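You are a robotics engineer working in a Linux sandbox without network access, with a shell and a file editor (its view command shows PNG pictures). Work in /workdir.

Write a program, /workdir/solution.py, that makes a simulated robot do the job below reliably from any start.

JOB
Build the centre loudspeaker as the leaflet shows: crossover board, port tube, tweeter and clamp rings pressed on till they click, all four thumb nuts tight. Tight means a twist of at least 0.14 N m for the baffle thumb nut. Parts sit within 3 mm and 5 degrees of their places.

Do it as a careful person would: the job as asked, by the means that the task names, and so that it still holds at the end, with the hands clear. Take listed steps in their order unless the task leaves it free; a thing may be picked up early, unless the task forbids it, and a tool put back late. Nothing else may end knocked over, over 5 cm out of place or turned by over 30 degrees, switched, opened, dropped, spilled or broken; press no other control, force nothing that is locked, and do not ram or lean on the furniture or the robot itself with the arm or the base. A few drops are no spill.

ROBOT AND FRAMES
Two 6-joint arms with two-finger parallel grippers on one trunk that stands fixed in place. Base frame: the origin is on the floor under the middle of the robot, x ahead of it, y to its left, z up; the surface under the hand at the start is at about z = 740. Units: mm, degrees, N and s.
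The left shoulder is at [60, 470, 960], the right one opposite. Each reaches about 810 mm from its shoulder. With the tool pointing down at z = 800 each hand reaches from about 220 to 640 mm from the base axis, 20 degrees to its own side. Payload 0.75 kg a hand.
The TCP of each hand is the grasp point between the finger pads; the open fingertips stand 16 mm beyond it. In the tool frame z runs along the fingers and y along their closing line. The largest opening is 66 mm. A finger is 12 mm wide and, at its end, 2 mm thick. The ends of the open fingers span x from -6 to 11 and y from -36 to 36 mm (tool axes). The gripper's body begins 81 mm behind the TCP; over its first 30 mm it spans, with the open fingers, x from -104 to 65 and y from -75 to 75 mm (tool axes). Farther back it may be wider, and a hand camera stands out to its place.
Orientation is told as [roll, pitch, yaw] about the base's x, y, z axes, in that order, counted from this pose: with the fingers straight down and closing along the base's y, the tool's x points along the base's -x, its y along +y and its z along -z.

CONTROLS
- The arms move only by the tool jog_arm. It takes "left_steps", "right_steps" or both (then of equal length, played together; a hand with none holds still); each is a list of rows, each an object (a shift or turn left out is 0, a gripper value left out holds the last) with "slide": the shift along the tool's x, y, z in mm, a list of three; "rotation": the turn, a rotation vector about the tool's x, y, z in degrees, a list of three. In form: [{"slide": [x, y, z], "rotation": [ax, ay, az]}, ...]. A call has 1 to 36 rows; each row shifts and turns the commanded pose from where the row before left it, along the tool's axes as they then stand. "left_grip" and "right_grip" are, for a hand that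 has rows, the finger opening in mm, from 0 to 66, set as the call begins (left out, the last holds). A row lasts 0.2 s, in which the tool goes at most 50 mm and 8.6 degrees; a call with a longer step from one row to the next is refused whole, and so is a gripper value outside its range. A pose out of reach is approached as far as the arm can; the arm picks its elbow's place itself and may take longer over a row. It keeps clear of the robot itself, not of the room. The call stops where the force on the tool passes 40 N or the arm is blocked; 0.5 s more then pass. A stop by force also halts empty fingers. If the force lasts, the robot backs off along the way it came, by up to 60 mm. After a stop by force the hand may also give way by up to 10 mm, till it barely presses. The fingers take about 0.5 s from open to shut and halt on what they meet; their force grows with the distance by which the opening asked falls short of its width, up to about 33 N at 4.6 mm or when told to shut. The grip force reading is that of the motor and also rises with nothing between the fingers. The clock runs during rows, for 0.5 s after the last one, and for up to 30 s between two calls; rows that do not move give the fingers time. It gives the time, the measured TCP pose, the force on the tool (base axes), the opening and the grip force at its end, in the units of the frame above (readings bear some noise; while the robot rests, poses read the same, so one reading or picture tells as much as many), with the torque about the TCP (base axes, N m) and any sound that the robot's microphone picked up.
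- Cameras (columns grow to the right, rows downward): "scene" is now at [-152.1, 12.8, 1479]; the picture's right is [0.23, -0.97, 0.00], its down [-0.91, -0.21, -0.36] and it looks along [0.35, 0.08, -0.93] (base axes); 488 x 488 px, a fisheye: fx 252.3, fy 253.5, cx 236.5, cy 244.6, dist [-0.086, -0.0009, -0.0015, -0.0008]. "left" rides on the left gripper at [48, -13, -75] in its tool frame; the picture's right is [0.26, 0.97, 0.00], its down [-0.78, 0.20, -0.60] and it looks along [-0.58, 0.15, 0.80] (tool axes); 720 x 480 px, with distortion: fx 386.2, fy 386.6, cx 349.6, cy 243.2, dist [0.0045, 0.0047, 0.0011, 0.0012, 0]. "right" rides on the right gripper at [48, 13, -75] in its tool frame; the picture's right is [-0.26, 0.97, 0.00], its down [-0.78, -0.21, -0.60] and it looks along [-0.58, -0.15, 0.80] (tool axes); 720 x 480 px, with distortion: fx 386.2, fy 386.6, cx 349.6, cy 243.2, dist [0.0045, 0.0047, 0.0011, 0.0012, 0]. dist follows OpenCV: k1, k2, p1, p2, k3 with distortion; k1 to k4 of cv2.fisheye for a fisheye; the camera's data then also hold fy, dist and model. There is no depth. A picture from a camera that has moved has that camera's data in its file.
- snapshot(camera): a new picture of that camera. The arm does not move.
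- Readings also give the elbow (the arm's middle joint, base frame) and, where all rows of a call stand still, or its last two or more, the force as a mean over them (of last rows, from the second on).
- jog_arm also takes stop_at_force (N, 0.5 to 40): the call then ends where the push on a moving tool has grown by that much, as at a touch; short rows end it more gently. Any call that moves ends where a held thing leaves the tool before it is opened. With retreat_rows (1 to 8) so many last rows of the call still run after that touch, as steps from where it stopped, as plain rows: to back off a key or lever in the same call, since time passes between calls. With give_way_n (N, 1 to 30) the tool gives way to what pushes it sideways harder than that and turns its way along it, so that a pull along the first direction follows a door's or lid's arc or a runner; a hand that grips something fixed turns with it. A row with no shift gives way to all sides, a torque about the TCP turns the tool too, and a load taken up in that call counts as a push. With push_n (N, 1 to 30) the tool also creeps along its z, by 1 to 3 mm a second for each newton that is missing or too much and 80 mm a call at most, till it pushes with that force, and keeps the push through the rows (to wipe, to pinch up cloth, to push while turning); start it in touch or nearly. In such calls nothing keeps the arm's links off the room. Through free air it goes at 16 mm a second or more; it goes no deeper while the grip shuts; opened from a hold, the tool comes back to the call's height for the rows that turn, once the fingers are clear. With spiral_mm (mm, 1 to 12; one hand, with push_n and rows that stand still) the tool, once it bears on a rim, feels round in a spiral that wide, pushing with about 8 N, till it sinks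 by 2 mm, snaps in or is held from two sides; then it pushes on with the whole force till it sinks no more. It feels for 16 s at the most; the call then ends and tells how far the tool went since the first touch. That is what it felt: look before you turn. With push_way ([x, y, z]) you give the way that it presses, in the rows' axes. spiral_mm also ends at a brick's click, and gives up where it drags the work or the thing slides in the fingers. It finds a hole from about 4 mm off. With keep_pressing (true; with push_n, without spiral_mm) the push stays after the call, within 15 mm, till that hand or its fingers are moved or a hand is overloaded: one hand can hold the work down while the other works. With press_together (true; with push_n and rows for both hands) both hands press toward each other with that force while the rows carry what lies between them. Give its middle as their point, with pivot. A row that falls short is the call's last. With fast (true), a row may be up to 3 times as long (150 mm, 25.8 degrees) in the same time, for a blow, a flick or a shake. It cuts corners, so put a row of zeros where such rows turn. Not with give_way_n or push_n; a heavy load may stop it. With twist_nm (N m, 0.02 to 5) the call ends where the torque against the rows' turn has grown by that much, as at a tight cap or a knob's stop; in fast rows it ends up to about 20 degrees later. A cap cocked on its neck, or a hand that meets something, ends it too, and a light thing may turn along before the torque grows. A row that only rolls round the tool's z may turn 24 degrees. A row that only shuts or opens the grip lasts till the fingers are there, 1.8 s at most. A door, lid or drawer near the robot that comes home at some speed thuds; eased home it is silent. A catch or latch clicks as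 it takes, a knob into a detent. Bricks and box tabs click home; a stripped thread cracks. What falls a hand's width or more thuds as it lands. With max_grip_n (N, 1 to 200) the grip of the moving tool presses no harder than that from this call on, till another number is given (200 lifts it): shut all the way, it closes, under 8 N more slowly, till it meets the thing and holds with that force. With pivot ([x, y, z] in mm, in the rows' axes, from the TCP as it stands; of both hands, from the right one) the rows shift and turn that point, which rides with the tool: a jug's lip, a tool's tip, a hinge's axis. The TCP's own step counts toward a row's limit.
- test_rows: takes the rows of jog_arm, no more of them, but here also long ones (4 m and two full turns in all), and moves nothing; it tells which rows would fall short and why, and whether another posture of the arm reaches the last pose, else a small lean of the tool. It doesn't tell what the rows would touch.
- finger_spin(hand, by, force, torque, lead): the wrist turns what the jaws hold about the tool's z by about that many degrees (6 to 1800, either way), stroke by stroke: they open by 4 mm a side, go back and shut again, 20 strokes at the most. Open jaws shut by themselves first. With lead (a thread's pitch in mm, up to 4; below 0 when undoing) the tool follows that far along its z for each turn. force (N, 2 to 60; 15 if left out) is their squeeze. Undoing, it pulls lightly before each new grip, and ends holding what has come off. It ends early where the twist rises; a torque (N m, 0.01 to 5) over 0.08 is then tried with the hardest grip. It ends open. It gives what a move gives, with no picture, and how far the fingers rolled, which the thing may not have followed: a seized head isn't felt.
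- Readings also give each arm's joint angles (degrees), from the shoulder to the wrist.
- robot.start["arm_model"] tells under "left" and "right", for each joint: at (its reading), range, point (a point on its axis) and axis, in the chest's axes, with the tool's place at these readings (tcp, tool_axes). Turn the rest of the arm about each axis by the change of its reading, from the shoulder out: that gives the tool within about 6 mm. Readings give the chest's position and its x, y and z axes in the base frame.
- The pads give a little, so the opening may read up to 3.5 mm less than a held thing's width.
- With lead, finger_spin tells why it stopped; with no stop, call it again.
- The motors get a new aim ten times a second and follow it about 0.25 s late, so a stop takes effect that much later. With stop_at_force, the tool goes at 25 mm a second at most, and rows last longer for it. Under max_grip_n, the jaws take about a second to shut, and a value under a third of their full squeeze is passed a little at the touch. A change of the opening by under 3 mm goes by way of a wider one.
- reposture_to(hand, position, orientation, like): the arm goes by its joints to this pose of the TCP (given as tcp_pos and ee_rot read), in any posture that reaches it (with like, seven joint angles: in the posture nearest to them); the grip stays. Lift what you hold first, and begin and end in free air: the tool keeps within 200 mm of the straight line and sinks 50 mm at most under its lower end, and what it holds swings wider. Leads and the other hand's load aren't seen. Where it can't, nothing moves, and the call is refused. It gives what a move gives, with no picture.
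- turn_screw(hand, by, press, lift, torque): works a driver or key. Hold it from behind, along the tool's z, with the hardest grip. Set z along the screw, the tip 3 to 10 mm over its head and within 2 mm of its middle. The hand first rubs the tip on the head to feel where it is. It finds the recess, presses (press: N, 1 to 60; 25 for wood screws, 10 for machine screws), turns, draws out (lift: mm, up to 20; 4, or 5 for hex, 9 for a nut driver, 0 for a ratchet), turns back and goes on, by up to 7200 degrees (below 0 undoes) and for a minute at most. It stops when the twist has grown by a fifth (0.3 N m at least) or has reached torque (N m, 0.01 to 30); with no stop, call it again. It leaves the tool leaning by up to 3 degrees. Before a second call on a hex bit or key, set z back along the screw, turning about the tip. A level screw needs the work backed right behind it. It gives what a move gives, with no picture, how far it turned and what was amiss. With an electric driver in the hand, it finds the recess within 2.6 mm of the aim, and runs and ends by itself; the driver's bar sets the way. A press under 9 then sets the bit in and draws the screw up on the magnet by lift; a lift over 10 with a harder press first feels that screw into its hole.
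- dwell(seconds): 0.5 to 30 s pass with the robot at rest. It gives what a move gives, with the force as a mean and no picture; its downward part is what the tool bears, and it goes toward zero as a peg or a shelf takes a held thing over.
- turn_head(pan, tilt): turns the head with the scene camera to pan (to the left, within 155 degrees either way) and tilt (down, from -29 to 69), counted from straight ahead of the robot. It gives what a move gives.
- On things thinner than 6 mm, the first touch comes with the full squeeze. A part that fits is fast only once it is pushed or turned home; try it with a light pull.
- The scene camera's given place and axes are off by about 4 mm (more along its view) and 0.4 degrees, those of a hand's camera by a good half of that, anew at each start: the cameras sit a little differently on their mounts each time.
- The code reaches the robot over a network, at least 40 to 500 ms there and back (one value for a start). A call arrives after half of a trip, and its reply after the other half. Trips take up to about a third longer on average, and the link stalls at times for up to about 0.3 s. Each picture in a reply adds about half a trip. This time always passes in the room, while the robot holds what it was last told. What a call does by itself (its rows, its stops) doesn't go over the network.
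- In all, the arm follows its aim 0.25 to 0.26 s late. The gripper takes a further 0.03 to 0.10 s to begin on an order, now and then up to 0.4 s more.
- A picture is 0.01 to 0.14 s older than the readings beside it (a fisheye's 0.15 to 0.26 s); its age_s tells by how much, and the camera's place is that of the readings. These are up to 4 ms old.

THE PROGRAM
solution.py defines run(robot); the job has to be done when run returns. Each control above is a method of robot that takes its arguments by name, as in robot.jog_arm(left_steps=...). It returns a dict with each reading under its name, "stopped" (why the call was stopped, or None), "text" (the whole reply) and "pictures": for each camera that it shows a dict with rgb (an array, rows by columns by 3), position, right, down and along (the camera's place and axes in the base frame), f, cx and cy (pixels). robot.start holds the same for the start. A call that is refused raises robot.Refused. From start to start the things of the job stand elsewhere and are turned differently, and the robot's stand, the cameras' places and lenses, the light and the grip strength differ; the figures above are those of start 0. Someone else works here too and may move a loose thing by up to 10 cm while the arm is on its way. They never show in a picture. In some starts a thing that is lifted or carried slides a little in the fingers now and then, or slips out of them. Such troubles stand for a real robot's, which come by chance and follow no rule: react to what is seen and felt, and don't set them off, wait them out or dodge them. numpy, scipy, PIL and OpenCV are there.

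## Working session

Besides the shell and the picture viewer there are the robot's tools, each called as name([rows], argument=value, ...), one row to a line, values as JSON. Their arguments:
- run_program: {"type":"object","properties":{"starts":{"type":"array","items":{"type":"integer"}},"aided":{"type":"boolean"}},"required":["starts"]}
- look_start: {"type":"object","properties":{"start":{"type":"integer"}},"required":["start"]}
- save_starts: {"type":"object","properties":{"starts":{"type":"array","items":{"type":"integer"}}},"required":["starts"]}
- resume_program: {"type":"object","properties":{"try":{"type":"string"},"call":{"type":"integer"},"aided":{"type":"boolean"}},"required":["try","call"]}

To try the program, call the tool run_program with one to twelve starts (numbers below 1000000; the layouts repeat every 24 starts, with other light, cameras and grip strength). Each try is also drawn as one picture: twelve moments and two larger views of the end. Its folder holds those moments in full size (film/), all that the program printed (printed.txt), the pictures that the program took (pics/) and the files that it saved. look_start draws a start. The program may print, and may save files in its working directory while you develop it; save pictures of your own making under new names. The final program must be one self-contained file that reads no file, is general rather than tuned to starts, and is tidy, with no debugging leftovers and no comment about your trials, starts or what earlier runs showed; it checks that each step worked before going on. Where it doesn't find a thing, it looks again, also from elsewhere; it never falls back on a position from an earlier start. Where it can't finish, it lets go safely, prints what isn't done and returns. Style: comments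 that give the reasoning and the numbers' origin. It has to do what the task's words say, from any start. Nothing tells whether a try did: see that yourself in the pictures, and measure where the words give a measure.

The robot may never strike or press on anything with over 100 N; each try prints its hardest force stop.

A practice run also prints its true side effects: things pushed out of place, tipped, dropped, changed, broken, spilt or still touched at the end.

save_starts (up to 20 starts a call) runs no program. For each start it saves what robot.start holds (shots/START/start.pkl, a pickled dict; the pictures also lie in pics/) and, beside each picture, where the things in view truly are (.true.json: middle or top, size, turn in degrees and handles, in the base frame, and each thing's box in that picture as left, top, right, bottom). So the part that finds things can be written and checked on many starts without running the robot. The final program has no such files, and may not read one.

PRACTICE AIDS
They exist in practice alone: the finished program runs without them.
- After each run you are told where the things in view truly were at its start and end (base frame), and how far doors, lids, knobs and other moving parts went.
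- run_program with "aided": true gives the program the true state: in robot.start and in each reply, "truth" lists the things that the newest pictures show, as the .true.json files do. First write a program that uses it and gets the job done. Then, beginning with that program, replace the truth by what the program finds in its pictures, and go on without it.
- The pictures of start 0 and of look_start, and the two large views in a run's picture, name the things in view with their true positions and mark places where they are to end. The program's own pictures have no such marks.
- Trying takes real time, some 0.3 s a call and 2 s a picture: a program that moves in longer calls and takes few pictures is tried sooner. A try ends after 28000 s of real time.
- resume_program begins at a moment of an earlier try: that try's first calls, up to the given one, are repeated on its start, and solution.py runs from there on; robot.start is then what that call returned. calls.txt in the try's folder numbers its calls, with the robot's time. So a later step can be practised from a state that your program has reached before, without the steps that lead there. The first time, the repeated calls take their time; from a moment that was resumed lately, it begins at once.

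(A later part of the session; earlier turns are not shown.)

```bash
cd /workdir && cat src/k_bench.py
```

```text
# ----------------------------------------------------------------------------
# Getting to know the bench: the large things, the arms' errors, the parts.
# ----------------------------------------------------------------------------

VANTAGES = 14  # tried by each hand at most, to get eight good pictures of the cabinet


class Bench:
    def __init__(self, robot):
        self.robot = robot
        self.world = World()
        self.calibration = Calibration({
            side: inv(read_pose(side, robot.start))
            @ View(robot.start["pictures"][side]).given for side in SIDES})
        self.arms = [Arm(robot, side, self.calibration, self.world) for side in SIDES]
        self.cabinet = None
        self.station = None  # the place where the cabinet is worked on
        self.head_error = np.eye(4)  # takes what the head sees to where the hands see it
        self.views = []  # pictures that still show the loose parts as they lie
        self.dice = np.random.default_rng(1)  # so that no two searches are alike
        self.busy = None  # the arm that is not parked

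    def use(self, arm):
        """Make room for an arm."""
        if self.busy not in (None, arm):
            self.busy.park()
        self.busy = arm
        return arm

    def head_view(self, pan=0, tilt=48):
        self.use(None)
        self.robot.turn_head(pan=pan, tilt=tilt)
        self.robot.dwell(seconds=0.5)
        return View(self.robot.snapshot(camera="scene")["pictures"]["scene"])

    def find_large_things(self):
        for arm in self.arms:
            arm.find_fingers([View(self.robot.start["pictures"][arm.side])])
            arm.park()
        wanted = {
            "cabinet": (rim_shape(), (300, 700), (-300, 400), (-90, 85)),
            "driver tray": (tray_shape(135, 125, NESTS), (350, 650), (-550, 0),
                            (-25, 25)),
            "panel tray": (tray_shape(150, 140, bars=BARS), (350, 650), (150, 650), (-25, 25)),
            "leaflet": (leaflet_shape(), (550, 900), (-250, 400), (-25, 25)),
            "front edge": (edge_shape(), (170, 390), (0, 0), (-5, 5))}
        found = {}
        for pan, tilt in ((0, 48), (15, 40), (-15, 56)):
            view = self.head_view(pan, tilt)
            for name in wanted.keys() - found.keys():
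                shape, *region = wanted[name]
                fit = view.scan(shape, TABLE, *region)
                if fit.good(0.45):
                    found[name] = Thing(name, shape, fit.pose)
            if len(found) == len(wanted):
                break
        else:
            raise Trouble(f"not to be seen: {', '.join(wanted.keys() - found.keys())}")
        self.world.edge = found.pop("front edge").pose
        self.world.things = [found[name] for name in wanted if name in found]
        self.world.trays = [found["driver tray"], found["panel tray"]]
        x, y = found["panel tray"].pose[:2, 3]
        self.world.things.append(Part(BAFFLE, view.scan(
            BAFFLE.shape, TABLE + BAR_TOP, (x - 60, x + 60), (y - 120, y + 120),
            (-25, 25)).pose))
        self.cabinet = self.world.cabinet = found["cabinet"]
        self.cabinet.shape = CABINET

    def cabinet_vantages(self, arm):
        """Poses that show much of the cabinet, high enough for any error."""
        even = grid((-70, 0, 70), span(-140, 140, 35), (-10, 15, 40), (230, 300))
        # The farther hand reaches few of these, so others make up the number.
        others = self.dice.uniform((-100, -160, -15, 220), (100, 160, 45, 330), (5000, 4))
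        poses = []
        for n, (x, yaw, tilt, distance) in enumerate(np.vstack([even, others])):
            if n >= len(even) and len(poses) >= VANTAGES:
                break
            pose = arm.facing(apply(self.cabinet.pose, (x, 0, 40)), yaw, tilt,
                              distance, (350, 180))
            eye = apply(inv(self.cabinet.pose) @ pose, arm.mount[:3, 3])
            if (arm.reaches(pose, -15) and abs(eye[1]) < 0.6 * eye[2]
                    and arm.points(pose)[:, 2].min() > CRUISE
                    and self.world.clearance(arm.points(pose), within=50) >= 50):
                poses.append(pose)
        return poses

    def calibrate(self):
        """Look at the cabinet from the poses that tell most about each arm."""
        self.find_large_things()
        seen_by_head = self.cabinet.pose
        landmark, self.views = None, []
        for arm in self.arms:
            self.use(arm)
            poses, views = self.cabinet_vantages(arm), []

            def news(pose):
                """What a picture from a pose would tell, less the way there."""
                joints = inverse(arm.side, pose)
                doubt = self.calibration.spread(arm.side, joints,
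                                                self.cabinet.pose[:3, 3])
                return (np.linalg.slogdet(doubt + covariance(3 * SIGHTING_SPREAD))[1]
                        * bool(views) - np.abs(joints - arm.joints).max() / 300)

            for _ in range(min(VANTAGES, len(poses))):
                arm.travel(poses.pop(int(np.argmax([news(pose) for pose in poses]))))
                view = arm.look()
                doubt = self.calibration.spread(arm.side, arm.joints,
                                                self.cabinet.pose[:3, 3])
                # The head cannot tell the cabinet's two ends apart.
                turns, own = ((0, 180), 8) if landmark is None else ((0,), 2)
                doubt += covariance((own, own, 2, 0.5, 0.5, 1))
                fits = sorted((view.locate(CABINET, self.cabinet.pose @ rz(turn),
                                           doubt, tries=6) for turn in turns),
                              key=lambda fit: -fit.share)
                if not fits[0].good(0.62, 120) or any(
                        fit.share > fits[0].share - 0.08 for fit in fits[1:]):
                    continue
                if landmark is None:
                    if fits[0].pose[:3, 0] @ seen_by_head[:3, 0] < 0:
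                        seen_by_head = seen_by_head @ rz(180)
                    landmark = self.calibration.new_landmark(seen_by_head)
                self.calibration.add(landmark, view, fits[0])
                self.cabinet.pose = self.calibration.landmarks[landmark]
                views.append(view)
                if len(views) == 8:
                    break
            if len(views) < 4:
                raise Trouble(f"the {arm.side} hand does not make out the cabinet")
            arm.find_fingers(views)
            arm.sample.wood = wood_in(views)
            for view in views:
                view.wood = arm.sample.wood
            self.views += views
        for view in self.views:
            view.camera = self.calibration.camera(view.side, view.joints)
        # What the head saw is off by as much as it was for the cabinet.
        self.head_error = shift(*(self.cabinet.pose - seen_by_head)[:3, 3])
        self.world.edge = self.head_error @ self.world.edge
        for thing in self.world.things:
            if thing is not self.cabinet:
                thing.pose = self.head_error @ thing.pose

    def survey(self, points, targets, ranges, need, most):
        """Pictures that together show points in as much detail as is needed.

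        The hands face some of the targets from one of the ranges, no lower
        than clears all that may stand on the bench, and take most pictures at
        the most. Straight from above, heights do not show and brass glares.
        """
        options = []
        for arm, target, distance, yaw, tilt in itertools.product(
                self.arms, targets, ranges, span(-150, 150, 50), (-20, 0, 20, 42)):
            pose = arm.facing(target, yaw + self.dice.uniform(-20, 20),
                              tilt + self.dice.uniform(-8, 8), distance)
            height = (pose @ arm.mount)[2, 3] - target[2]
            if height < 0.95 * distance and arm.reaches(pose, -10):
                hand = arm.points(pose)
                if (hand[:, 2].min() > TABLE + min(distance / 3, 120)
                        and self.world.clearance(hand) > 25):
                    options.append((arm, pose, arm.preview(pose).detail(
                        points, self.world.cover())))
        lack, chosen = np.full(len(points), need), []
        while options and len(chosen) < most:
            # No one picture counts for more than half of what a point needs.
            gains = [np.minimum(np.minimum(detail, need / 2), lack) for *_, detail in options]
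            best = np.argmax([gain.sum() * (1.3 if option[0] is self.busy else 1)
                              for gain, option in zip(gains, options)])
            if gains[best].mean() < 0.008 * need:
                break
            lack -= gains[best]
            chosen.append(options.pop(best)[:2])
        views = []
        while chosen:
            arm, pose = chosen.pop(int(np.argmin([
                np.abs(inverse(arm.side, pose) - arm.joints).max() + 999 * (arm is not self.busy)
                for arm, pose in chosen])))
            self.use(arm).travel(pose, grip=OPEN)
            views.append(arm.look())
        return views

    def look_closely(self, point, size, most=2):
        """Some pictures from near by of a thing of that size."""
        points = point + grid(*[(-size / 2, 0, size / 2)] * 2, [0])
        return self.survey(points, [point], np.add((150, 185, 230), size / 2), 3.0 * most, most)

    def sight(self, kind, cells, tips=(0,), by_colour=True):
        """Add the missing parts of a kind that are seen in some cells."""
        checked = []
        for fit in self.world.sightings(kind, self.views, cells, tips, by_colour):
            if len(self.world.parts(kind)) == len(kind.seats) or not fit.good(0.4):
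                break
            middle = Part(kind, fit.pose).middle
            if (any(norm(middle - other) < 20 for other in checked)
                    or any(part.distance(middle[None]) < 2 for part in self.world.parts())):
                continue
            checked.append(middle)
            # Other things reach shares of about 0.65 from afar.
            if fit.share < 0.78 or any(tips):
                self.views += self.look_closely(middle, kind.size)
                close = self.world.sightings(kind, self.views, self.world.ground([middle]),
                                             {0, *tips}, by_colour)
                print('  close', kind.name, middle.round(), '%.2f' % fit.share, [(round(c.share, 2), round(tilt_of(c.pose))) for c in close[:3]], N())  #DBG
                if not close or not close[0].good(0.62):
                    continue
                fit = close[0]
            self.world.things.append(Part(kind, fit.pose))

    def sight_nuts(self, cells):
        """Add the missing nuts that are seen in some cells."""
        def likeness(found):
            overlap, pose = found
            return overlap + 0.5 * fit_in_all(self.views, NUT.shape, pose, leeway(NUT, pose, 1),
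                                              self.world.cover(), 2).share

        spots = [(max(overlap for overlap, _ in self.world.nuts_at(self.views, spot)), spot)
                 for spot in self.world.brass_spots(self.views, cells)]
        for overlap, spot in sorted(spots, key=lambda found: -found[0]):
            if NUT not in self.missing() or overlap < 0.62:
                break
            if all(part.distance(spot[None]) > 3 for part in self.world.parts()):
                self.views += self.look_closely(spot, NUT.size)
                print('  close nut', spot.round(), '%.2f' % overlap, ['%.2f+%.2f' % (f[0], 2 * (likeness(f) - f[0])) for f in self.world.nuts_at(self.views, spot)], N())  #DBG
                best = max(self.world.nuts_at(self.views, spot), key=likeness)
                # From near by, a nut's likeness is over 1.2 and a brass plug's 1.05.
                if likeness(best) > 1.12:
                    self.world.things.append(Part(NUT, best[1]))

    def find_parts(self):
        """Look all over the bench until every loose part is found."""
        cells = self.world.cells()
        # Without their colour, the bays inside the cabinet would pass for pads.
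        outside = cells[self.cabinet.outside(cells) > 0]
        baffle, = self.world.parts(BAFFLE)
        for attempt in range(4):
            if attempt % 2:  # the older pictures would outvote a part moved meanwhile
                self.views = []
            self.views += self.survey(cells + 10 * EZ, cells[attempt::5], [330], 1.7, 14)
            for tray in self.world.trays:
                fit = fit_in_all(self.views, tray.shape, tray.pose,
                                 (5, 5, 0.1, 0.01, 0.01, 1), self.world.cover())
                tray.pose = fit.pose if fit.good(0.4) else tray.pose
            baffle.pose = max((fit_in_all(self.views, baffle.shape, baffle.pose @ rz(turn),
                                          (10, 8, 0.5, 0.1, 0.1, 2)) for turn in (0, 180)),
                              key=lambda fit: fit.share).pose
            self.sight_missing(cells if attempt < 2 else outside, by_colour=attempt < 2)
            if not self.missing():
                return

    def sight_missing(self, cells, by_colour=True):
        for tipped in (False, True):
            # The grey pads stand out least, so all that could pass for one comes first.
            for kind in sorted(self.missing(), key=lambda kind: kind is PAD):
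                if kind is not NUT and (kind.tips or not tipped):
                    self.sight(kind, cells, kind.tips if tipped else (0,), by_colour)
        if NUT in self.missing():
            self.sight_nuts(cells)

    def find_again(self, part):
        """Forget where a part was, and look for it ever farther round there."""
        self.world.things.remove(part)
        count = len(self.world.parts(part.kind))
        self.views = []
        for radius in (130, 260):
            cells = self.world.cells(part.middle, radius)
            self.views += self.survey(cells + 10 * EZ, cells[::len(cells) // 15 + 1],
                                      [280], 2.0, 7)
            self.sight_missing(cells)
            if len(self.world.parts(part.kind)) > count:
                return
        self.find_parts()

    def recheck(self, parts):
        """See that some loose parts still lie where they were last seen."""
        middles = np.array([part.middle for part in parts])
        tops = np.array([part.middle + EZ * (part.kind.top / 2 + 6) for part in parts])
        views = self.survey(tops, middles, [290], 2.0, 5) if parts else []
        for part in parts:
            cover = self.world.cover(part)
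            if any(view.detail(part.middle[None], cover)[0] > 0.7 for view in views):
                fit = fit_in_all(views, part.kind.shape, part.pose,
                                 leeway(part.kind, part.pose, 2), cover)
                print('  recheck', part.name, '%.2f' % fit.share, fit.count)  #DBG
                if not fit.good(0.45, 10):
                    raise Lost(part, "has been moved")

    def missing(self):
        return [kind for kind in KINDS if len(self.world.parts(kind)) < len(kind.seats)]
```

```bash
cd /workdir && cat src/b_shapes.py src/d_view.py
```

```text
# ----------------------------------------------------------------------------
# Shapes: the edges by which a thing is known, and the solids that hide them.
# ----------------------------------------------------------------------------

# How the colour changes across an edge, going away from the face that it
# bounds, as weights on red, green and blue. ANY takes a change of any kind.
ANY = (0.0, 0.0, 0.0)
DARK = (0.34, 0.33, 0.33)
LIGHT = (-0.34, -0.33, -0.33)
PALE = (0.0, -0.2, -0.8)
GREY = (0.9, 0.0, -0.8)
GREEN = (1.0, -0.2, 0.0)
YELLOW = (-0.5, -0.5, 0.0)
DULL = (1.0, 0.2, -0.2)


class Shape:
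    """Edge samples and convex solids of a thing, in its own frame.

    A sample holds a point, its tangent, the outward direction, a colour, and
    whether it is a square corner that only shows as part of the silhouette.
    """

    def __init__(self, step=3.0):
        self.step = step
        self.samples = np.zeros((0, 13))
        self.boxes = []
        self.cones = []
        self.flanks = []
        self.bore = 0.0  # the radius of an upright hole through its middle

    def add(self, other, place=np.zeros(3)):
        """Take in another shape, shifted to a place."""
        def shifted(cone):
            centre, zs, radii = cone
            return centre + place[:2], np.add(zs, place[2]), radii

        self.samples = np.vstack([self.samples, other.samples + np.r_[place, np.zeros(10)]])
        self.boxes += [box + place for box in other.boxes]
        self.cones += map(shifted, other.cones)
        self.flanks += [(shifted(cone), colour) for cone, colour in other.flanks]

    @staticmethod
    def _rows(points, tangent, outward, colour, corner):
        parts = [np.broadcast_to(np.asarray(part, float), points.shape)
                 for part in (points, tangent, outward, colour)]
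        return np.column_stack(parts + [np.full(len(points), float(corner))])

    def _line_rows(self, start, end, outward, colour, step=None, corner=False):
        start, way = np.array(start, float), np.subtract(end, start)
        count = max(1, int(norm(way) / (step or self.step) + 0.37))
        along = (np.arange(count)[:, None] + 1) / (count + 1)
        return self._rows(start + along * way, unit(way), outward, colour, corner)

    def line(self, start, end, outward, colour=ANY, step=None, corner=False):
        self.samples = np.vstack([self.samples, self._line_rows(
            start, end, outward, colour, step, corner)])

    def circle(self, centre, radius, colour=ANY, step=None, facing=0):
        """A level circle round a disc of that colour.

        facing is 1 or -1 for the silhouette of a solid's top or bottom.
        """
        count = max(12, int(2 * np.pi * radius / (step or self.step)))
        angle = np.arange(count) * 2 * np.pi / count
        out = np.c_[np.cos(angle), np.sin(angle), np.zeros(count)]
        self.samples = np.vstack([self.samples, self._rows(
            centre + radius * out, np.cross(EZ, out), out + facing * EZ, colour,
            facing != 0)])

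    def rectangle(self, xs, ys, z, colour=ANY, step=None):
        for x, y, sign in zip(sorted(xs), sorted(ys), (-1, 1)):
            self.line((x, ys[0], z), (x, ys[1], z), sign * EX, colour, step)
            self.line((xs[0], y, z), (xs[1], y, z), sign * EY, colour, step)

    def box(self, xs, ys, zs, colour=None, step=None):
        """A solid box; with a colour, its silhouette is made of edges."""
        box = np.sort([xs, ys, zs], axis=1).T.astype(float)
        self.boxes.append(box)
        if colour is None:
            return
        middle, half = box.mean(0), (box[1] - box[0]) / 2
        for out in grid(*[(-1, 0, 1)] * 3):
            if np.count_nonzero(out) == 2:
                self.line(middle + half * (out - (out == 0)),
                          middle + half * (out + (out == 0)),
                          out, colour, step, corner=True)

    def cone(self, centre, zs, radii, colour=None):
        """An upright round solid; with a colour, its flanks are edges too."""
        cone = np.array(centre, float), zs, np.broadcast_to(radii, 2)
        self.cones.append(cone)
        if colour is not None:
            self.flanks.append((cone, colour))

    def drum(self, zs, radii, colour=ANY, centre=(0, 0)):
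        """A round solid whose whole silhouette is made of edges."""
        self.cone(centre, zs, radii, colour)
        for z, radius, facing in zip(zs, np.broadcast_to(radii, 2), (-1, 1)):
            self.circle((*centre, z), radius, colour, facing=facing)

    def distance(self, points, first=0):
        """How far points are from the solids, from the first box on; below 0 inside."""
        nearest = np.full(len(points), np.inf)
        excesses = [np.maximum(low - points, points - high)
                    for low, high in self.boxes[first:]]
        for centre, zs, radii in self.cones:
            z = points[:, 2]
            excesses.append(np.c_[
                norm(points[:, :2] - centre) - np.interp(z, zs, radii),
                np.maximum(zs[0] - z, z - zs[1])])
        for excess in excesses:
            nearest = np.minimum(nearest, norm(np.maximum(excess, 0))
                                 + np.minimum(excess.max(1), 0))
        return nearest

    def bounds(self):
        """The lowest and the highest corner of a box round the solids."""
        corners = np.vstack(self.boxes + [
            [np.r_[centre - max(radii), zs[0]], np.r_[centre + max(radii), zs[1]]]
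            for centre, zs, radii in self.cones])
        return corners.min(0), corners.max(0)

    def hides(self, points, eye, grow=-0.25):
        """Which points lie behind the solids, grown by a margin."""
        way = eye - points
        way[np.abs(way) < 1e-6] = 1e-6

        def behind(low, high):
            near, far = (low - grow - points) / way, (high + grow - points) / way
            return (np.maximum(np.minimum(near, far).max(1), 0)
                    < np.minimum(np.maximum(near, far).min(1), 1))

        hidden = np.zeros(len(points), bool)
        if not (self.boxes or self.cones) or not behind(*self.bounds).any():
            return hidden
        for box in self.boxes:
            hidden |= behind(*box)
        level = (way[:, :2] ** 2).sum(1)
        for centre, zs, radii in self.cones:
            # A cone counts as three cylinders that lie inside it.
            cuts = np.linspace(0, 1, 2 if radii[0] == radii[1] else 4)
            offset = points[:, :2] - centre
            nearest = -(offset * way[:, :2]).sum(1) / level
            for part in zip(cuts, cuts[1:]):
                low, high = np.interp(part, (0, 1), zs)
                ends = np.sort(np.clip(
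                    (np.array([[low - grow], [high + grow]]) - points[:, 2])
                    / way[:, 2], 0, 1), axis=0)
                closest = offset + np.clip(nearest, *ends)[:, None] * way[:, :2]
                radius = np.interp(part, (0, 1), radii).min() + grow
                hidden |= (ends[0] < ends[1]) & (norm(closest) < radius)
        if self.bore:
            ends = [points + way * (z - points[:, 2:]) / way[:, 2:] for *_, z in self.bounds]
            hidden &= norm(np.array(ends)[..., :2]).max(0) > self.bore - grow
        return hidden

    def edges(self, eye):
        """The edge samples that can be seen from a point."""
        point, tangent, outward = np.split(self.samples[:, :9], 3, axis=1)
        grazed = (np.abs((outward * (eye - point)).sum(1))
                  < np.abs((np.cross(tangent, outward) * (eye - point)).sum(1)))
        rows = [self.samples[grazed | (self.samples[:, 12] == 0)]]
        for (centre, zs, radii), colour in self.flanks:
            to_eye = eye[:2] - centre
            slope = (radii[1] - radii[0]) / (zs[1] - zs[0])
            cosine = (radii[0] + slope * (eye[2] - zs[0])) / norm(to_eye)
            if abs(cosine) < 0.98:
                for sign in (-1, 1):
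                    out = rz(heading(to_eye)
                             + sign * np.degrees(np.arccos(cosine)))[:3, 0]
                    rows.append(self._line_rows(
                        *(np.r_[centre, z] + r * out for z, r in zip(zs, radii)),
                        out, colour, min(self.step, 2.0)))
        rows = np.vstack(rows)
        return rows[~self.hides(rows[:, :3], eye)]


# ----------------------------------------------------------------------------
# Pictures, and fitting a shape's edges to them.
# ----------------------------------------------------------------------------

# An edge is taken to be found to within a third of a pixel, but neighbouring
# samples share their errors; this larger spread keeps fits from being too sure.
EDGE_PX = 1.0
SLOPE_UNIT = 0.002  # contrasts are kept as bytes, in this unit
# Steps to try, in standard deviations; the first is no step at all.
SCATTER = np.vstack([np.zeros(6), np.random.default_rng(0).normal(0, 1.2, (1500, 6))])


class Fit:
    """A fitted pose, with what the picture says about it."""

    def __init__(self, pose, sureness=np.zeros((6, 6)), count=0, tried=0):
        self.pose = pose
        self.sureness = sureness  # information on moved(pose, step)
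        self.count = count  # the edge samples that matched
        self.tried = tried  # and all those in view
        self.share = count / max(tried, 1)

    def good(self, share=0.5, count=30):
        return self.share >= share and self.count >= count


class View:
    """One picture, with the pose that its camera is believed to have had."""

    def __init__(self, picture):
        self.rgb = cv2.GaussianBlur(np.ascontiguousarray(picture["rgb"]), (0, 0), 0.7)
        self.size = np.array(self.rgb.shape[1::-1])
        self.focal = np.array([picture["f"], picture.get("fy", picture["f"])])
        self.centre = np.array([picture["cx"], picture["cy"]])
        self.lens = np.asarray(picture.get("dist", np.zeros(5)), float)
        self.fisheye = picture.get("model") == "fisheye"
        self.given = shift(*picture["position"])
        self.given[:3, :3] = Rotation.from_matrix(np.column_stack(
            [picture[axis] for axis in ("right", "down", "along")])).as_matrix()
        self.camera = self.given
        self.free = np.ones(self.rgb.shape[:2], bool)  # not behind the fingers
        self.wood = np.ones(3)  # the tints of the bench in this camera

    def pixels(self, local):
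        """Pixels of points given in the camera's frame."""
        flat = local[..., :2] / np.maximum(local[..., 2:], 1.0)
        square = (flat ** 2).sum(-1, keepdims=True)
        if self.fisheye:
            radius = np.sqrt(square) + 1e-9
            angle = np.arctan(radius)
            flat = flat / radius * angle * np.polyval(
                np.r_[self.lens[3::-1], 1.0], angle ** 2)
        else:
            skew = self.lens[3:1:-1]
            square = np.minimum(square, 9.0)
            flat = (flat * (1 + square * (self.lens[0] + self.lens[1] * square)
                            + 2 * np.clip(flat @ skew, -0.1, 0.1)[..., None])
                    + square * skew)
        return flat * self.focal + self.centre

    def project(self, points):
        return self.pixels(apply(inv(self.camera), points))

    def on_level(self, pixels, z):
        """Where the rays through pixels of a hand camera meet a level plane."""
        matrix = np.diag(np.r_[self.focal, 1.0])
        matrix[:2, 2] = self.centre
        flat = cv2.undistortPoints(np.reshape(pixels, (-1, 1, 2)).astype(float),
                                   matrix, self.lens)[:, 0]
        rays = np.c_[flat, np.ones(len(flat))] @ self.camera[:3, :3].T
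        eye = self.camera[:3, 3]
        return eye + rays * (z - eye[2]) / np.minimum(rays[:, 2:], -1e-3)

    def sees(self, pixels):
        """Which pixels are in the picture and clear of the fingers."""
        inside = ((pixels > 3) & (pixels < self.size - 4)).all(-1)
        index = np.clip(pixels + 0.5, 0, self.size - 1).astype(int)
        return inside & self.free[index[..., 1], index[..., 0]]

    def shows(self, points, cover=()):
        """Which points are in plain sight; cover holds (shape, pose) pairs."""
        seen = self.sees(self.project(points))
        for shape, pose in cover:
            if seen.any():
                seen[seen] = ~shape.hides(apply(inv(pose), points[seen]),
                                          apply(inv(pose), self.camera[:3, 3]), 1.5)
        return seen

    def detail(self, points, cover=()):
        """Pixels to a level millimetre at points; 0 where they are not seen."""
        ray = self.camera[:3, 3] - points
        return self.shows(points, cover) * self.focal[0] * ray[:, 2] / norm(ray) ** 2

    def tints_at(self, points):
        """The tints that points show, as multiples of those of the bench."""
        index = np.clip(self.project(points) + 0.5, 0, self.size - 1).astype(int)
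        return tints(self.rgb[index[..., 1], index[..., 0]]) / self.wood

    def painted(self, points, paint):
        """Which points show tints between the bounds of paint."""
        here = self.tints_at(points)
        return ((here >= paint[0]) & (here <= paint[1])).all(-1)

    def visible(self, shape, pose, cover=()):
        """The edge samples of a shape that are in plain sight."""
        rows = shape.edges(apply(inv(pose), self.camera[:3, 3]))
        return rows[self.shows(apply(pose, rows[:, :3]), cover)] if cover else rows

    def outline(self, rows, pose):
        """Pixels of edge samples, and their outward normals in the picture."""
        here = self.project(apply(pose, rows[:, :3]))
        along, out = (self.project(apply(pose, rows[:, :3] + 0.1 * way)) - here
                      for way in (rows[:, 3:6], rows[:, 6:9]))
        normal = unit(along[:, ::-1] * (1, -1))
        return here, normal * np.where((normal * out).sum(1) < 0, -1, 1)[:, None]

    @functools.lru_cache(maxsize=30)
    def slopes(self, blur):
        """The contrast of each colour along the rows and along the columns."""
        soft = cv2.GaussianBlur(self.rgb.astype(np.float32), (0, 0), blur)
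        both = cv2.merge([cv2.Sobel(soft, -1, *way) for way in ((1, 0), (0, 1))])
        both *= blur / 8 / SLOPE_UNIT / (soft @ np.float32(DARK) + 25)[..., None]
        return np.clip(both.round(), -127, 127).astype(np.int8).reshape(-1, 6)

    def rank(self, shape, pose, steps, blur, cover=(), most=250, full=0.08):
        """How well a shape's edges lie on the picture's, after each step.

        Up to most samples are tried; a contrast of full counts fully.
        """
        rows = self.visible(shape, pose, cover)
        rows = rows[::len(rows) // most + 1]
        if not len(rows):
            return np.zeros(len(steps))
        normal = self.outline(rows, pose)[1].astype(np.float32) * SLOPE_UNIT
        about = pose[:3, 3]
        arms = apply(pose, rows[:, :3]) - about
        scores = []
        for some in np.array_split(steps, len(steps) // 500 + 1):
            turns = Rotation.from_rotvec(some[:, 3:], degrees=True).as_matrix()
            pixels = self.project(arms @ turns.transpose(0, 2, 1)
                                  + about + some[:, None, :3])
            seen = self.sees(pixels)
            index = np.clip(pixels + 0.5, 0, self.size - 1).astype(int)
            slope = self.slopes(blur).take(index[..., 1] * self.size[0] + index[..., 0], 0)
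            slope = slope[..., :3] * normal[:, :1] + slope[..., 3:] * normal[:, 1:]
            strength = np.clip(response(slope, rows[:, 9:12]) / full, -0.3, 1)
            # A few samples that happen to lie on edges are no evidence.
            scores.append((strength * seen).sum(1)
                          / (seen.sum(1) + 0.15 * len(rows)))
        return np.concatenate(scores)

    def search(self, shape, pose, steps, blur, cover=()):
        """The pose after the step that ranks best, and its score."""
        scores = self.rank(shape, pose, steps, blur, cover)
        return moved(pose, steps[scores.argmax()]), scores.max()

    def scan(self, shape, z, xs, ys, yaws):
        """The best fit of a large, level thing anywhere in a region."""
        middle = np.mean(xs), np.mean(ys)
        steps = grid(span(*xs, 10) - middle[0], span(*ys, 10) - middle[1], *[[0]] * 4)
        pose, _ = max((self.search(shape, flat_pose(*middle, z, yaw), steps, blur=1.3)
                       for yaw in span(*yaws, 5)), key=lambda found: found[1])
        return self.locate(shape, pose, (6, 6, 0.1, 0.01, 0.01, 2))

    def locate(self, shape, pose, spread, cover=(), tries=3):
        """Fit a shape that may be too far off for its edges to be matched.

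        Poses drawn from its spread are ranked on a blurred picture, then
        ever closer round the best ones on a sharper picture.
        """
        doubt = covariance(spread)
        steps = SCATTER @ np.linalg.cholesky(doubt).T
        points = apply(pose, self.visible(shape, pose, cover)[:, :3])
        points = points[self.sees(self.project(points))]
        if len(points) < 8:
            return Fit(pose)
        astray = np.mean([norm(self.project(apply(motion(step, pose[:3, 3]), points))
                               - self.project(points)) for step in steps[:30]])
        blur = 4.0 if astray > 15 else 2.0
        scores = self.rank(shape, pose, steps[:int(100 + 8 * astray ** 2)],
                           blur=blur, cover=cover)
        fits = []
        for step in steps[np.argsort(-scores)[:tries]]:
            guess = moved(pose, step)
            for pixels, blur in ((6, 2.0), (2, 1.3)):
                if astray > 1.5 * pixels:
                    guess, _ = self.search(shape, guess, steps[:400] * pixels / astray,
                                           blur=blur, cover=cover)
            fits.append(self.fit(shape, guess, doubt, cover, pose, (5, 3, 3, 2, 2)))
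        return max(fits, key=lambda fit: fit.share * fit.count ** 0.3)

    def match(self, pixels, normal, colour, reach):
        """Offsets along the normals to the likeliest edges, and their worth."""
        steps = np.arange(-reach - 2, reach + 3)
        profile = 0
        for aside in (-1, 0, 1):
            where = (pixels + aside * normal[:, ::-1] * (1, -1))[:, None] \
                + steps[:, None] * normal[:, None]
            profile = profile + cv2.remap(
                self.rgb, where.astype(np.float32), None, cv2.INTER_LINEAR,
                borderMode=cv2.BORDER_REPLICATE) / 3
        slope = response((profile[:, 2:] - profile[:, :-2]) / 2, colour[:, None])
        before, here, after = slope[:, :-2], slope[:, 1:-1], slope[:, 2:]
        # The grain of the wood stays under a contrast of about 1 % a pixel.
        contrast = here / (profile[:, 2:-2].mean(2) + 25)
        offsets = steps[2:-2] + 0.5 * (before - after) / np.minimum(
            before - 2 * here + after, -1e-6)
        worth = np.clip((contrast - 0.008) / 0.03, 0, 1)
        worth *= (here >= before) & (here > after) & self.sees(
            pixels[:, None] + steps[2:-2, None] * normal[:, None])
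        liking = (worth * np.clip(contrast, 0, 0.15) ** 0.5
                  / (1 + (1.5 * steps[2:-2] / reach) ** 2))
        best = np.arange(len(pixels)), liking.argmax(1)
        return np.where(worth[best] > 0, offsets[best], 0), worth[best]

    def fit(self, shape, pose, spread, cover=(), prior=None,
            reaches=(8, 5, 3, 2, 2)):
        """Move a shape until its edges lie on those in the picture.

        spread tells how far the pose may be from prior: six standard
        deviations or a covariance, of a step as moved() takes it.
        """
        prior = pose if prior is None else prior
        pull = np.linalg.inv(covariance(spread))
        result = Fit(pose)
        for reach in reaches:
            rows = self.visible(shape, pose, cover)
            pixels, normal = self.outline(rows, pose)
            seen = self.sees(pixels)
            if seen.sum() < 8:
                return Fit(pose)
            rows, pixels, normal = rows[seen], pixels[seen], normal[seen]
            offsets, worth = self.match(pixels, normal, rows[:, 9:12], reach)
            points = apply(pose, rows[:, :3])
            by_shift = np.stack(
                [((self.project(points + 0.1 * axis) - pixels) * normal).sum(1)
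                 for axis in np.eye(3)], 1) / 0.1
            slopes = np.c_[by_shift,
                           np.radians(np.cross(points - pose[:3, 3], by_shift))]
            back, step = difference(prior, pose), np.zeros(6)
            for width in np.array([0.8, 0.5, 0.35, 0.3, 0.3]) * reach:
                left = offsets - slopes @ step
                weight = worth / (1 + (left / width) ** 2) ** 1.5 / EDGE_PX ** 2
                sureness = slopes.T @ (slopes * weight[:, None])
                step = np.linalg.solve(
                    sureness + pull, slopes.T @ (weight * offsets) + pull @ back)
            pose = moved(pose, step)
            hit = (worth > 0.15) & (np.abs(offsets - slopes @ step) < 1.2)
            result = Fit(pose, sureness, int(hit.sum()), len(hit))
        return result


def tints(colours):
    """Brightness, green over red and blue over red."""
    return np.concatenate([colours.mean(-1, keepdims=True),
                           colours[..., 1:] / (colours[..., :1] + 1.0)], -1)


def wood_in(views):
    """The tints of the bench: it is most of what is both bright and warm."""
    some = tints(np.vstack([view.rgb[::8, ::8][view.free[::8, ::8]] for view in views]))
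    return np.median(some[(some[:, 2] < 0.78)
                          & (some[:, 0] > np.percentile(some[:, 0], 45))], axis=0)


def fit_in_all(views, shape, pose, spread, cover=(), most=4):
    """One pose for a shape from the pictures that show it best."""
    def worth(view):
        rows = shape.edges(apply(inv(pose), view.camera[:3, 3]))
        detail = view.detail(apply(pose, rows[::3, :3]), cover)
        return detail.mean() * (detail > 0).mean()

    ranked = sorted(((worth(view), view) for view in views), key=lambda pair: -pair[0])
    fits = [view.locate(shape, pose, spread, cover, tries=1)
            for value, view in ranked[:most] if value > 0.45 * ranked[0][0]]
    fits = [fit for fit in fits if fit.count]
    if not fits:
        return Fit(pose)
    matrix, pull = np.linalg.inv(covariance(spread)) / 100, np.zeros(6)
    for fit in fits:
        # The cameras' own poses are good to a millimetre and a tenth of a degree.
        weight = fit.share ** 6 * np.linalg.inv(
            np.linalg.inv(fit.sureness + np.linalg.inv(covariance(spread)))
            + covariance((1, 1, 1, 0.1, 0.1, 0.1)))
        matrix, pull = matrix + weight, pull + weight @ difference(fit.pose, pose)
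    return Fit(moved(pose, np.linalg.solve(matrix, pull)), matrix,
               sum(fit.count for fit in fits), 8 + sum(fit.tried for fit in fits))


def response(slope, colour):
    """Strength of colour slopes in the sense that their edges should have."""
    return np.where(colour.any(-1), (slope * colour).sum(-1),
                    np.sqrt((slope ** 2).mean(-1)))


def covariance(spread):
    spread = np.asarray(spread, float)
    return np.diag(spread ** 2) if spread.ndim == 1 else spread
```

```bash
cd /workdir && cat src/j_grasps.py src/l_handling.py
```

```text
# ----------------------------------------------------------------------------
# Ways to hold a part. Leaning the hand about its closing line adds reach.
# ----------------------------------------------------------------------------

# Beyond about 50 degrees the hand camera or its bracket meets the bench.
LEANS = (0, 10, -10, 20, -20, 30, -30, 38, -38, 44, -44, 50, -50)
# How far the fingers open beyond the part, the room that they then keep from
# other things, and the cost of having to do with so little.
ROOM_TO_TAKE = ((22, 5.0, 0.0), (13, 3.0, 1.5), (9, 1.0, 5.0))
ROOM_TO_LEAVE = ((9, 4.0, 0.0), (6, 2.0, 1.0), (4, 0.5, 3.0))

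Grasp = collections.namedtuple("Grasp", "cost arm tool gap")


def leaning(lean, along=0.0):
    """The tool's pose that has its fingertips at the origin, or along beside it."""
    # A leaning finger reaches deepest with one corner, so that is what counts.
    return ry(lean) @ DOWN @ shift(*-TIP - EX * (np.clip(-lean / 8, -3.3, 3.3) + along))


def upright_grasp(kind, yaw, lean):
    """The tool's pose in the frame of a part that stands upright."""
    # Long parts are taken off centre, to bring their near end into view.
    return shift(*kind.grip) @ rz(yaw) @ leaning(lean, -9 * (kind in (BRACE, PAD)))


def judge(arm, part, tool, rooms, cost, sag=3.0):
    """The grasp with the most room that a tool pose allows, if it allows any.

    Fingers that shut on a tray's rim swing the tray round, so they must pass
    over it even if they are lower than planned by sag.
    """
    for spare, margin, extra in rooms:
        gap = min(part.kind.width + spare, OPEN)
        if arm.world.clearance(arm.points(tool, gap, margin), (part,), 2) <= 0:
            continue
        # The margin moves the pads outward too, so they are shut by that much more.
        openings = span(max(part.kind.width - 2 * margin - 2, 0), gap, 6)
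        shutting = np.vstack([arm.points(tool, each, margin) for each in openings]) - sag * EZ
        shutting = shutting[shutting[:, 2] < TABLE + BAR_TOP + 2]
        if (arm.world.from_kerbs(shutting) > 0.43 * sag).all():
            blind = not arm.preview(tool @ shift(z=-45)).shows(
                apply(tool, [TIP]), arm.world.cover(part))[0]
            # A step that has to be done again is better done in another way.
            repeats = sum(norm(difference(tool, other)) < 25 for other in arm.world.tried)
            return Grasp(cost + extra + 8 * blind + 4 * repeats, arm, tool, gap)
    return None


def grasps(arms, part, pose, rooms, leans=LEANS, sag=3.0):
    """For each way to hold an upright part at a pose, the cheapest grasp.

    The ways are keyed so that a part taken by one can be put down by the
    grasp with the same key at another pose.
    """
    kind, options = part.kind, []
    yaws = (90, 270) if kind.flat_sided else range(0, 360, 15)
    for arm, yaw, lean in itertools.product(arms, yaws, leans):
        tool = pose @ upright_grasp(kind, yaw, lean)
        if arm.reaches(tool):
            key = arm.side, lean, kind.period and yaw % kind.period
            # Leaning toward the camera's side shows the part too much edge on.
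            cost = arm.effort(tool) + abs(lean) / 8 + max(-lean, 0) / 10
            options.append((cost, key, arm, tool))
    best = {}
    for cost, key, arm, tool in sorted(options, key=lambda option: option[0]):
        if key not in best or cost < best[key].cost:
            grasp = judge(arm, part, tool, rooms, cost, sag)
            if grasp and (key not in best or grasp.cost < best[key].cost):
                best[key] = grasp
    return best


def tipped_grasps(arms, part, pose):
    """The grasps that close along the axis about which a part has tipped over."""
    middle = apply(pose, EZ * np.mean(part.shape.cones[-1][1]))  # of its widest drum
    middle[2] = max(middle[2], arms[0].world.ground([middle])[0, 2] + 7)
    found = []
    for arm, yaw, lean in itertools.product(arms, (-90, 90), LEANS):
        tool = (flat_pose(*middle, heading(pose[:, 1]) + yaw) @ ry(lean) @ DOWN
                @ shift(*3 * EZ - TIP))
        if arm.reaches(tool):
            found.append(judge(arm, part, tool, ROOM_TO_TAKE,
                               arm.effort(tool) + (lean / 20) ** 2))
    return [grasp for grasp in found if grasp]


def best_pair(takes, leaves):
    """The cheapest pair of grasps that hold the part in the same way."""
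    return min(((takes[key], leaves[key]) for key in takes if key in leaves),
               key=lambda pair: pair[0].cost + pair[1].cost, default=None)


# ----------------------------------------------------------------------------
# Picking parts up and putting them down on the bench.
# ----------------------------------------------------------------------------


class Handling(Bench):
    def watch(self, arm, part, aside):
        """Bring a loose part's pose up to date from a new picture."""
        def improve(pose, spread, margin):
            fit = view.locate(part.kind.shape, pose, leeway(part.kind, pose, *spread),
                              self.world.cover(part))
            return fit if fit.good(best.share + margin, max(0.9 * best.count, 30)) else best

        view, best = arm.look(), Fit(part.pose)
        # A long part fits fairly well some way along itself too, so the search goes on.
        for spread in (aside, 9, 4):
            if not best.good(0.9):
                best = improve(best.pose if best.good() else part.pose, (spread, 0.4), 0.03)
        for lean in (0, *BRACE.tips) if part.kind is BRACE else ():  # the play in its holder
            best = improve(levelled(best.pose) @ ry(lean), (5, 0.4), 0.05)
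        if not best.good(0.72):  # it may have come to lie on the edge of something
            fit = improve(best.pose, (aside, 3, 5), 0.12)
            if fit.pose[2, 3] > best.pose[2, 3] - 0.5 or not best.good():
                best = fit
        # The farther it seems to have gone, the more of its edges must show.
        jump = norm(difference(best.pose, part.pose)[:5])
        print('  watch %.2f' % best.share, best.count, difference(best.pose, part.pose).round(1)[[0, 1, 2, 5]], N())  #DBG
        if not best.good(min(0.5 + jump / 60, 0.75)) or jump > 35:
            raise Lost(part, "is no longer where it lay")
        part.pose = best.pose

    def grab(self, part, grasp):
        """Shut the fingers on a part, looking at it on the way."""
        arm = self.use(grasp.arm)
        hold = inv(grasp.tool) @ part.pose
        self.world.tried.append(grasp.tool)
        arm.travel(arm.backed(grasp.tool, 60 + 20 * self.in_cabinet(part)), grip=OPEN)
        self.watch(arm, part, 3)
        arm.grip(grasp.gap)
        arm.glide(arm.backed(part.pose @ inv(hold), 26))
        self.watch(arm, part, 1)
        tool, part.origin = part.pose @ inv(hold), part.pose
        if arm.creep(tool, (15, 5, 2), -tool[:3, 2]):
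            arm.glide(tool, push=0)
            if arm.miss(tool)[2] > 2.5:  # the shoulder has slipped too far
                arm.glide(tool)
        print('  pick', part.name, arm.side, 'lean', round(180 - tilt_of(tool)), 'gap', grasp.gap, 'miss', arm.miss(tool).round(1)[:3], N())  #DBG
        self.views = []
        if norm(arm.miss(tool)[:3]) < 4.5:
            arm.grip(0)
        if not -5.5 < arm.gap - part.kind.width < 3.5:  # the pads give by up to 3.5 mm
            self.let_go(arm, grasp.gap)
            if part.missed:
                raise Lost(part, "is not where it seems to be")
            part.missed = True
            raise Trouble(f"the fingers did not get the {part.name}")
        # The fingers centre the part between them; the rest of the miss stays.
        slip = apply(inv(arm.pose()), apply(tool, TIP)) - TIP
        arm.load, arm.hold = part, shift(slip[0], 0, slip[2]) @ hold

    def in_cabinet(self, part):
        return self.cabinet.outside(part.middle) < 0

    def pick(self, part, grasp):
        """Take a part and lift it."""
        arm = grasp.arm
        self.grab(part, grasp)
        arm.glide(arm.raised(arm.pose(), 35 + 45 * self.in_cabinet(part)), 6)
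        self.check_hold(arm, fresh=True)

    def check_hold(self, arm, fresh=False):
        """See how the part sits in the fingers now, and return the picture.

        Edges behind it can mislead, so unless a fresh measure is asked for,
        the old one stands while it fits about as well.
        """
        part, view = arm.load, arm.look()
        tool = arm.pose()
        pose = tool @ arm.hold
        best = old = view.fit(part.kind.shape, pose, np.full(6, 0.03), reaches=(2, 2))
        # It slides along the pads, and turns most easily about the closing line.
        carry = lever(pose[:3, 3] - apply(tool, TIP)) @ both_axes(tool)
        # The brace is seen edge on, and the pads tell its plane better than the picture.
        play = 0.25 if part.kind is BRACE else 1.0
        for scale in (1, 3, 7):
            slide, rock = 1.2 * scale ** 0.7, play * scale ** 0.5
            spread = covariance((slide, play / 2, slide, 0.8 * rock, 2.0 * scale, rock))
            fit = view.locate(part.kind.shape, pose, carry @ spread @ carry.T)
            if fit.good(best.share + (-0.05 if fresh and best is old else 0.15), 20):
                best = fit
            if best.good(0.6, 20):
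                break
        print('  hold %.2f %.2f' % (old.share, best.share), best.count, 'gap', arm.gap, difference(inv(tool) @ best.pose, arm.hold).round(1) if best is not old else '', N())  #DBG
        if not best.good(0.35, 15):
            raise Askew(f"the {part.name} sits askew in the fingers")
        if best is not old:
            part.pose, arm.hold = best.pose, inv(tool) @ best.pose
        return view

    def let_go(self, arm, gap, back=30):
        """Open the fingers and draw them back."""
        arm.load = None
        arm.grip(gap)
        arm.glide(arm.backed(arm.pose(), back), 6)

    def put_down(self, arm, pose, gap):
        """Set the held part down on the bench."""
        part = arm.load
        arm.travel(shift(z=25) @ pose @ inv(arm.hold))
        with contextlib.suppress(Askew):
            self.check_hold(arm)
        tool = pose @ inv(arm.hold)
        arm.creep(tool, (8, 3))
        arm.glide(shift(z=-2) @ tool, 2, push=0)
        self.let_go(arm, gap)
        part.pose = pose

    def room_for(self, part, stance, places):
        """How far a part in a stance would be from all else, at some places."""
        hull = cv2.convexHull(np.float32(apply(stance, part.shape.samples[:, :3])[:, :2]))[:, 0]
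        hull = (hull[::len(hull) // 12 + 1] if part.kind.period
                else np.array(around(norm(hull).max(), 0, 30))[:, :2])
        outline = placed(places, np.vstack([hull, (hull + np.roll(hull, 1, 0)) / 2, hull / 3]))
        room = np.minimum(self.world.inboard(outline) - 15,
                          self.world.from_kerbs(outline + 7 * EZ) + 5)
        for thing in self.world.things:
            if thing in self.world.trays:
                inside = np.sign(thing.outside(self.world.ground(places)))[:, None]
                room = np.minimum(room, inside * thing.outside(outline) + 6)
            elif thing is not part:
                room = np.minimum(room, thing.outside(outline) - thing.shape.bounds[1][2] / 8)
        return room.min(1)

    def spots(self, part, stance, sides, wish):
        """Free places for a part that some arms reach, the best first.

        wish gives the cost of places for what is to come after.
        """
        low, high = sorted(tray.pose[1, 3] for tray in self.world.trays)
        places = grid(span(240, 660, 10), span(low - 100, high + 100, 10),
                      range(0, 180, 15) if part.kind.period else [0])
        points = self.world.ground(places)
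        room = batched(functools.partial(self.room_for, part, stance), places)
        if self.world.fitted(BAFFLE) and part.kind in (NUT, TUBE):
            # Small parts can change hands on the baffle, between its openings.
            ledges = apply(self.cabinet.pose, grid((-80, -12, 40), (-37, 37), [FRONT]))
            points, places = np.vstack([points, ledges]), np.vstack([places, ledges * (1, 1, 0)])
            room = np.r_[room, np.full(len(ledges), 13)]
        apart = distances(points)[[side in sides for side in SIDES]].min(0)
        cost = (lean_for(apart) / 8 + wish(points) - np.minimum(room, 30) / 12
                + norm(points - part.middle) / 200)
        tried = []
        for n in np.argsort(cost)[room[np.argsort(cost)] > 12]:
            if all(norm(places[n] - other) > 28 for other in tried):
                tried.append(places[n])
                yield flat_pose(*points[n], places[n, 2])
            if len(tried) == 40:
                return

    def landings(self, part, takes, wish, stance=np.eye(4)):
        """Ways to put a part down in a stance: the take, its pose and the opening."""
        sides = {take.arm.side for take in takes}
        for spot in self.spots(part, stance, sides, wish) if takes else ():
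            options = []
            for take, turn in itertools.product(
                    takes, range(0, 360, 180 if part.kind.period else 20)):
                pose = spot @ rz(turn) @ stance
                tool = pose @ inv(part.pose) @ take.tool
                lean = 180 - tilt_of(tool)
                if lean < max(LEANS) + 3 and take.arm.reaches(tool):
                    options.append((take.cost + take.arm.effort(tool) + (lean / 20) ** 2,
                                    take, pose, tool))
            for _, take, pose, tool in sorted(options, key=lambda option: option[0]):
                leave = judge(take.arm, part, tool, ROOM_TO_LEAVE[:2], 0)
                if leave:
                    yield take, pose, leave.gap
                    if tilt_of(stance) < 25:
                        break

    def carry(self, part, ways):
        """Move a part in the first of some ways; False if there is none."""
        for take, pose, gap in ways:
            print('carry', part.name, part.middle.round(), round(tilt_of(part.pose)), '->', pose[:3, 3].round(), round(tilt_of(pose)), N())  #DBG
            self.pick(part, take)
            self.put_down(take.arm, pose, gap)
            return True
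        return False

    def takes(self, part):
        """The grasps for carrying a part; higher up beside a tray's rim or in a nest."""
        if not part.upright:
            return tipped_grasps(self.arms, part, part.pose) if part.kind.tips else []
        for higher, sag in ((0, 3), (3.5, 3), (5, 0)):
            found = grasps(self.arms, part, shift(z=higher) @ part.pose, ROOM_TO_TAKE, sag=sag)
            if found:
                break
        return list(found.values())

    def move_aside(self, part, wish, useful=lambda pose: True):
        """Carry a part to a better place; False if there is no way.

        One that has tipped over is stood up on the way, or else turned so
        that the next move can do it.
        """
        if part.upright:
            return self.carry(part, (way for way in self.landings(part, self.takes(part), wish)
                                     if useful(way[1])))
        # Let go within 12 degrees of a stance, a part falls into it by itself.
        # One that is upside down can be tipped toward any side.
        tip = tilt_of(part.pose)
        for stance, short, spin in itertools.product((0, *part.kind.tips), (0, 12),
                                                     [30] * 12 if tip > 160 else [0]):
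            if not -5 < tip - stance - short < 2 * max(LEANS):
                continue
            part.pose = part.pose @ rz(spin)
            ways = self.landings(part, self.takes(part), wish, lying(part.kind, stance + short))
            if self.carry(part, (way for way in ways
                                 if not stance or self.can_turn_on(part, way[1]))):
                part.pose = (part.pose @ inv(lying(part.kind, stance + short))
                             @ lying(part.kind, stance))
                return True
        return False

    def can_turn_on(self, part, pose):
        """Whether a tipped part could be taken from well toward its top."""
        return any(tilt_of(inv(pose) @ grasp.tool @ DOWN) < tilt_of(pose) - 36
                   for grasp in tipped_grasps(self.arms, part, pose))

    def can_pull(self, part, hand, pull):
        """Whether the points of a hand and a part have room to slide some way."""
        outline = apply(part.pose, part.shape.samples[:, :3]) + 2 * EZ
        swept = np.vstack([np.vstack([hand, outline]) + share * pull
                           for share in np.linspace(0.15, 1, 7)])
        return (self.world.clearance(swept, (part,)) > 0
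                and self.world.inboard(outline + pull).min() > 20)

    def fetch(self, part):
        """Drag a part in from the end of the reach, pinched short of its middle."""
        arm = self.arms[distances(part.middle).argmin()]
        out = heading(part.middle - shoulder(arm.side))
        # A round part is squeezed out unless the pads' corners get to its middle.
        for short in (0, 2.5, 5):
            pose = shift(*apply(rz(out), (-short, 0, 2))) @ part.pose
            takes = (grasps([arm], part, pose, ROOM_TO_TAKE, range(-60, 62, 2)).values()
                     if part.upright else tipped_grasps([arm], part, pose))
            for far, take, turn in itertools.product(
                    (70, 45, 25), sorted(takes, key=lambda take: take.cost), (0, 30, -30)):
                pull = -far * rz(out + turn)[:3, 0]
                if self.can_pull(part, arm.points(take.tool, take.gap), pull):
                    print('fetch', part.name, part.middle.round(), pull.round(), short, N())  #DBG
                    self.grab(part, take)
                    arm.creep(shift(z=2) @ arm.pose(), np.linspace(0.2, 1, 5), pull)
                    self.let_go(arm, take.gap)
                    part.pose = shift(*pull) @ part.origin
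                    return True
        return False

    def rake(self, part):
        """Pull a part that no hand can close on toward the robot, from behind."""
        foot = self.world.ground([part.middle])[0]
        outline = apply(part.pose, part.shape.samples[:, :3])
        gap, options = min(part.kind.size / 2, 30), []
        for arm, turn, lean, yaw, far in itertools.product(
                self.arms, span(-80, 80, 20), span(0, 42, 7), (0, 180), (90, 60, 35)):
            out = heading(foot - shoulder(arm.side))
            way = rz(out + turn)[:3, 0]
            behind = ((outline - foot) @ (way + EZ * np.tan(np.radians(lean)))).max() + 12
            tool = (flat_pose(*foot + behind * way + 5 * EZ, out + turn + yaw)
                    @ leaning(lean if yaw else -lean))
            if arm.reaches(tool):
                options.append((lean / 2 - far * np.cos(np.radians(turn)), arm, tool, -far * way))
        for _, arm, tool, pull in sorted(options, key=lambda option: option[0]):
            hand = arm.points(tool, gap, 3.0)
            if self.world.clearance(hand) > 0 and self.can_pull(part, hand, pull):
                print('rake', part.name, part.middle.round(), pull.round(), round(180 - tilt_of(tool)), N())  #DBG
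                seen = inv(part.pose) @ tool
                self.use(arm).travel(arm.backed(tool, 75), grip=OPEN)
                self.watch(arm, part, 3)
                tool = part.pose @ seen
                arm.glide(shift(z=part.kind.top + 10) @ tool, grip=gap)
                arm.creep(tool, (8, 2, 0))
                arm.creep(tool, np.linspace(0.2, 1, 5), pull)
                arm.glide(shift(*-unit(pull) * 8) @ arm.pose())
                arm.glide(arm.raised(arm.pose(), part.kind.top + 20))
                part.pose = shift(*pull - 8 * unit(pull)) @ part.pose
                self.find_again(part)
                return True
        return False

    def unblock(self, part):
        """Move away a neighbour that keeps the hands from a part."""
        if self.takes(part):
            return False
        others = [other for other in self.world.loose() if other is not part]
        with self.world.supposing(less=others):
            takes = self.takes(part)
        for take in sorted(takes, key=lambda take: take.cost)[:3]:
            hand = take.arm.points(take.tool, take.gap, 3.0)
            for other in others:
                if other.distance(hand) <= 0 and self.move_aside(other, away_from(hand[::20])):
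                    return True
        return False

    def free_hands(self):
        """Put down whatever a hand still holds."""
        for arm in self.arms:
            part = arm.load
            if part:
                held = [Grasp(0, arm, arm.pose(), OPEN)]
                for _, pose, gap in itertools.chain(*(
                        self.landings(part, held, near(arm.side), lying(part.kind, tip))
                        for tip in (0, *part.kind.tips))):
                    self.put_down(arm, pose, gap)
                    break
                else:
                    self.put_down(arm, part.origin, part.kind.width + 6)


def lean_for(distance):
    """About how far a hand must lean to reach that far from its shoulder."""
    return np.maximum(distance - (REACH - 30), 0) / np.radians(HAND)


def near(side):
    """A wish for places where that arm can take a part with its hand upright."""
    return lambda points: lean_for(norm((points - shoulder(side))[:, :2])) / 4


def away_from(avoided):
    """A wish for places at least 80 mm from some points."""
    return lambda points: np.maximum(
        80 - norm((points[:, None] - avoided)[..., :2]).min(1), 0)
```

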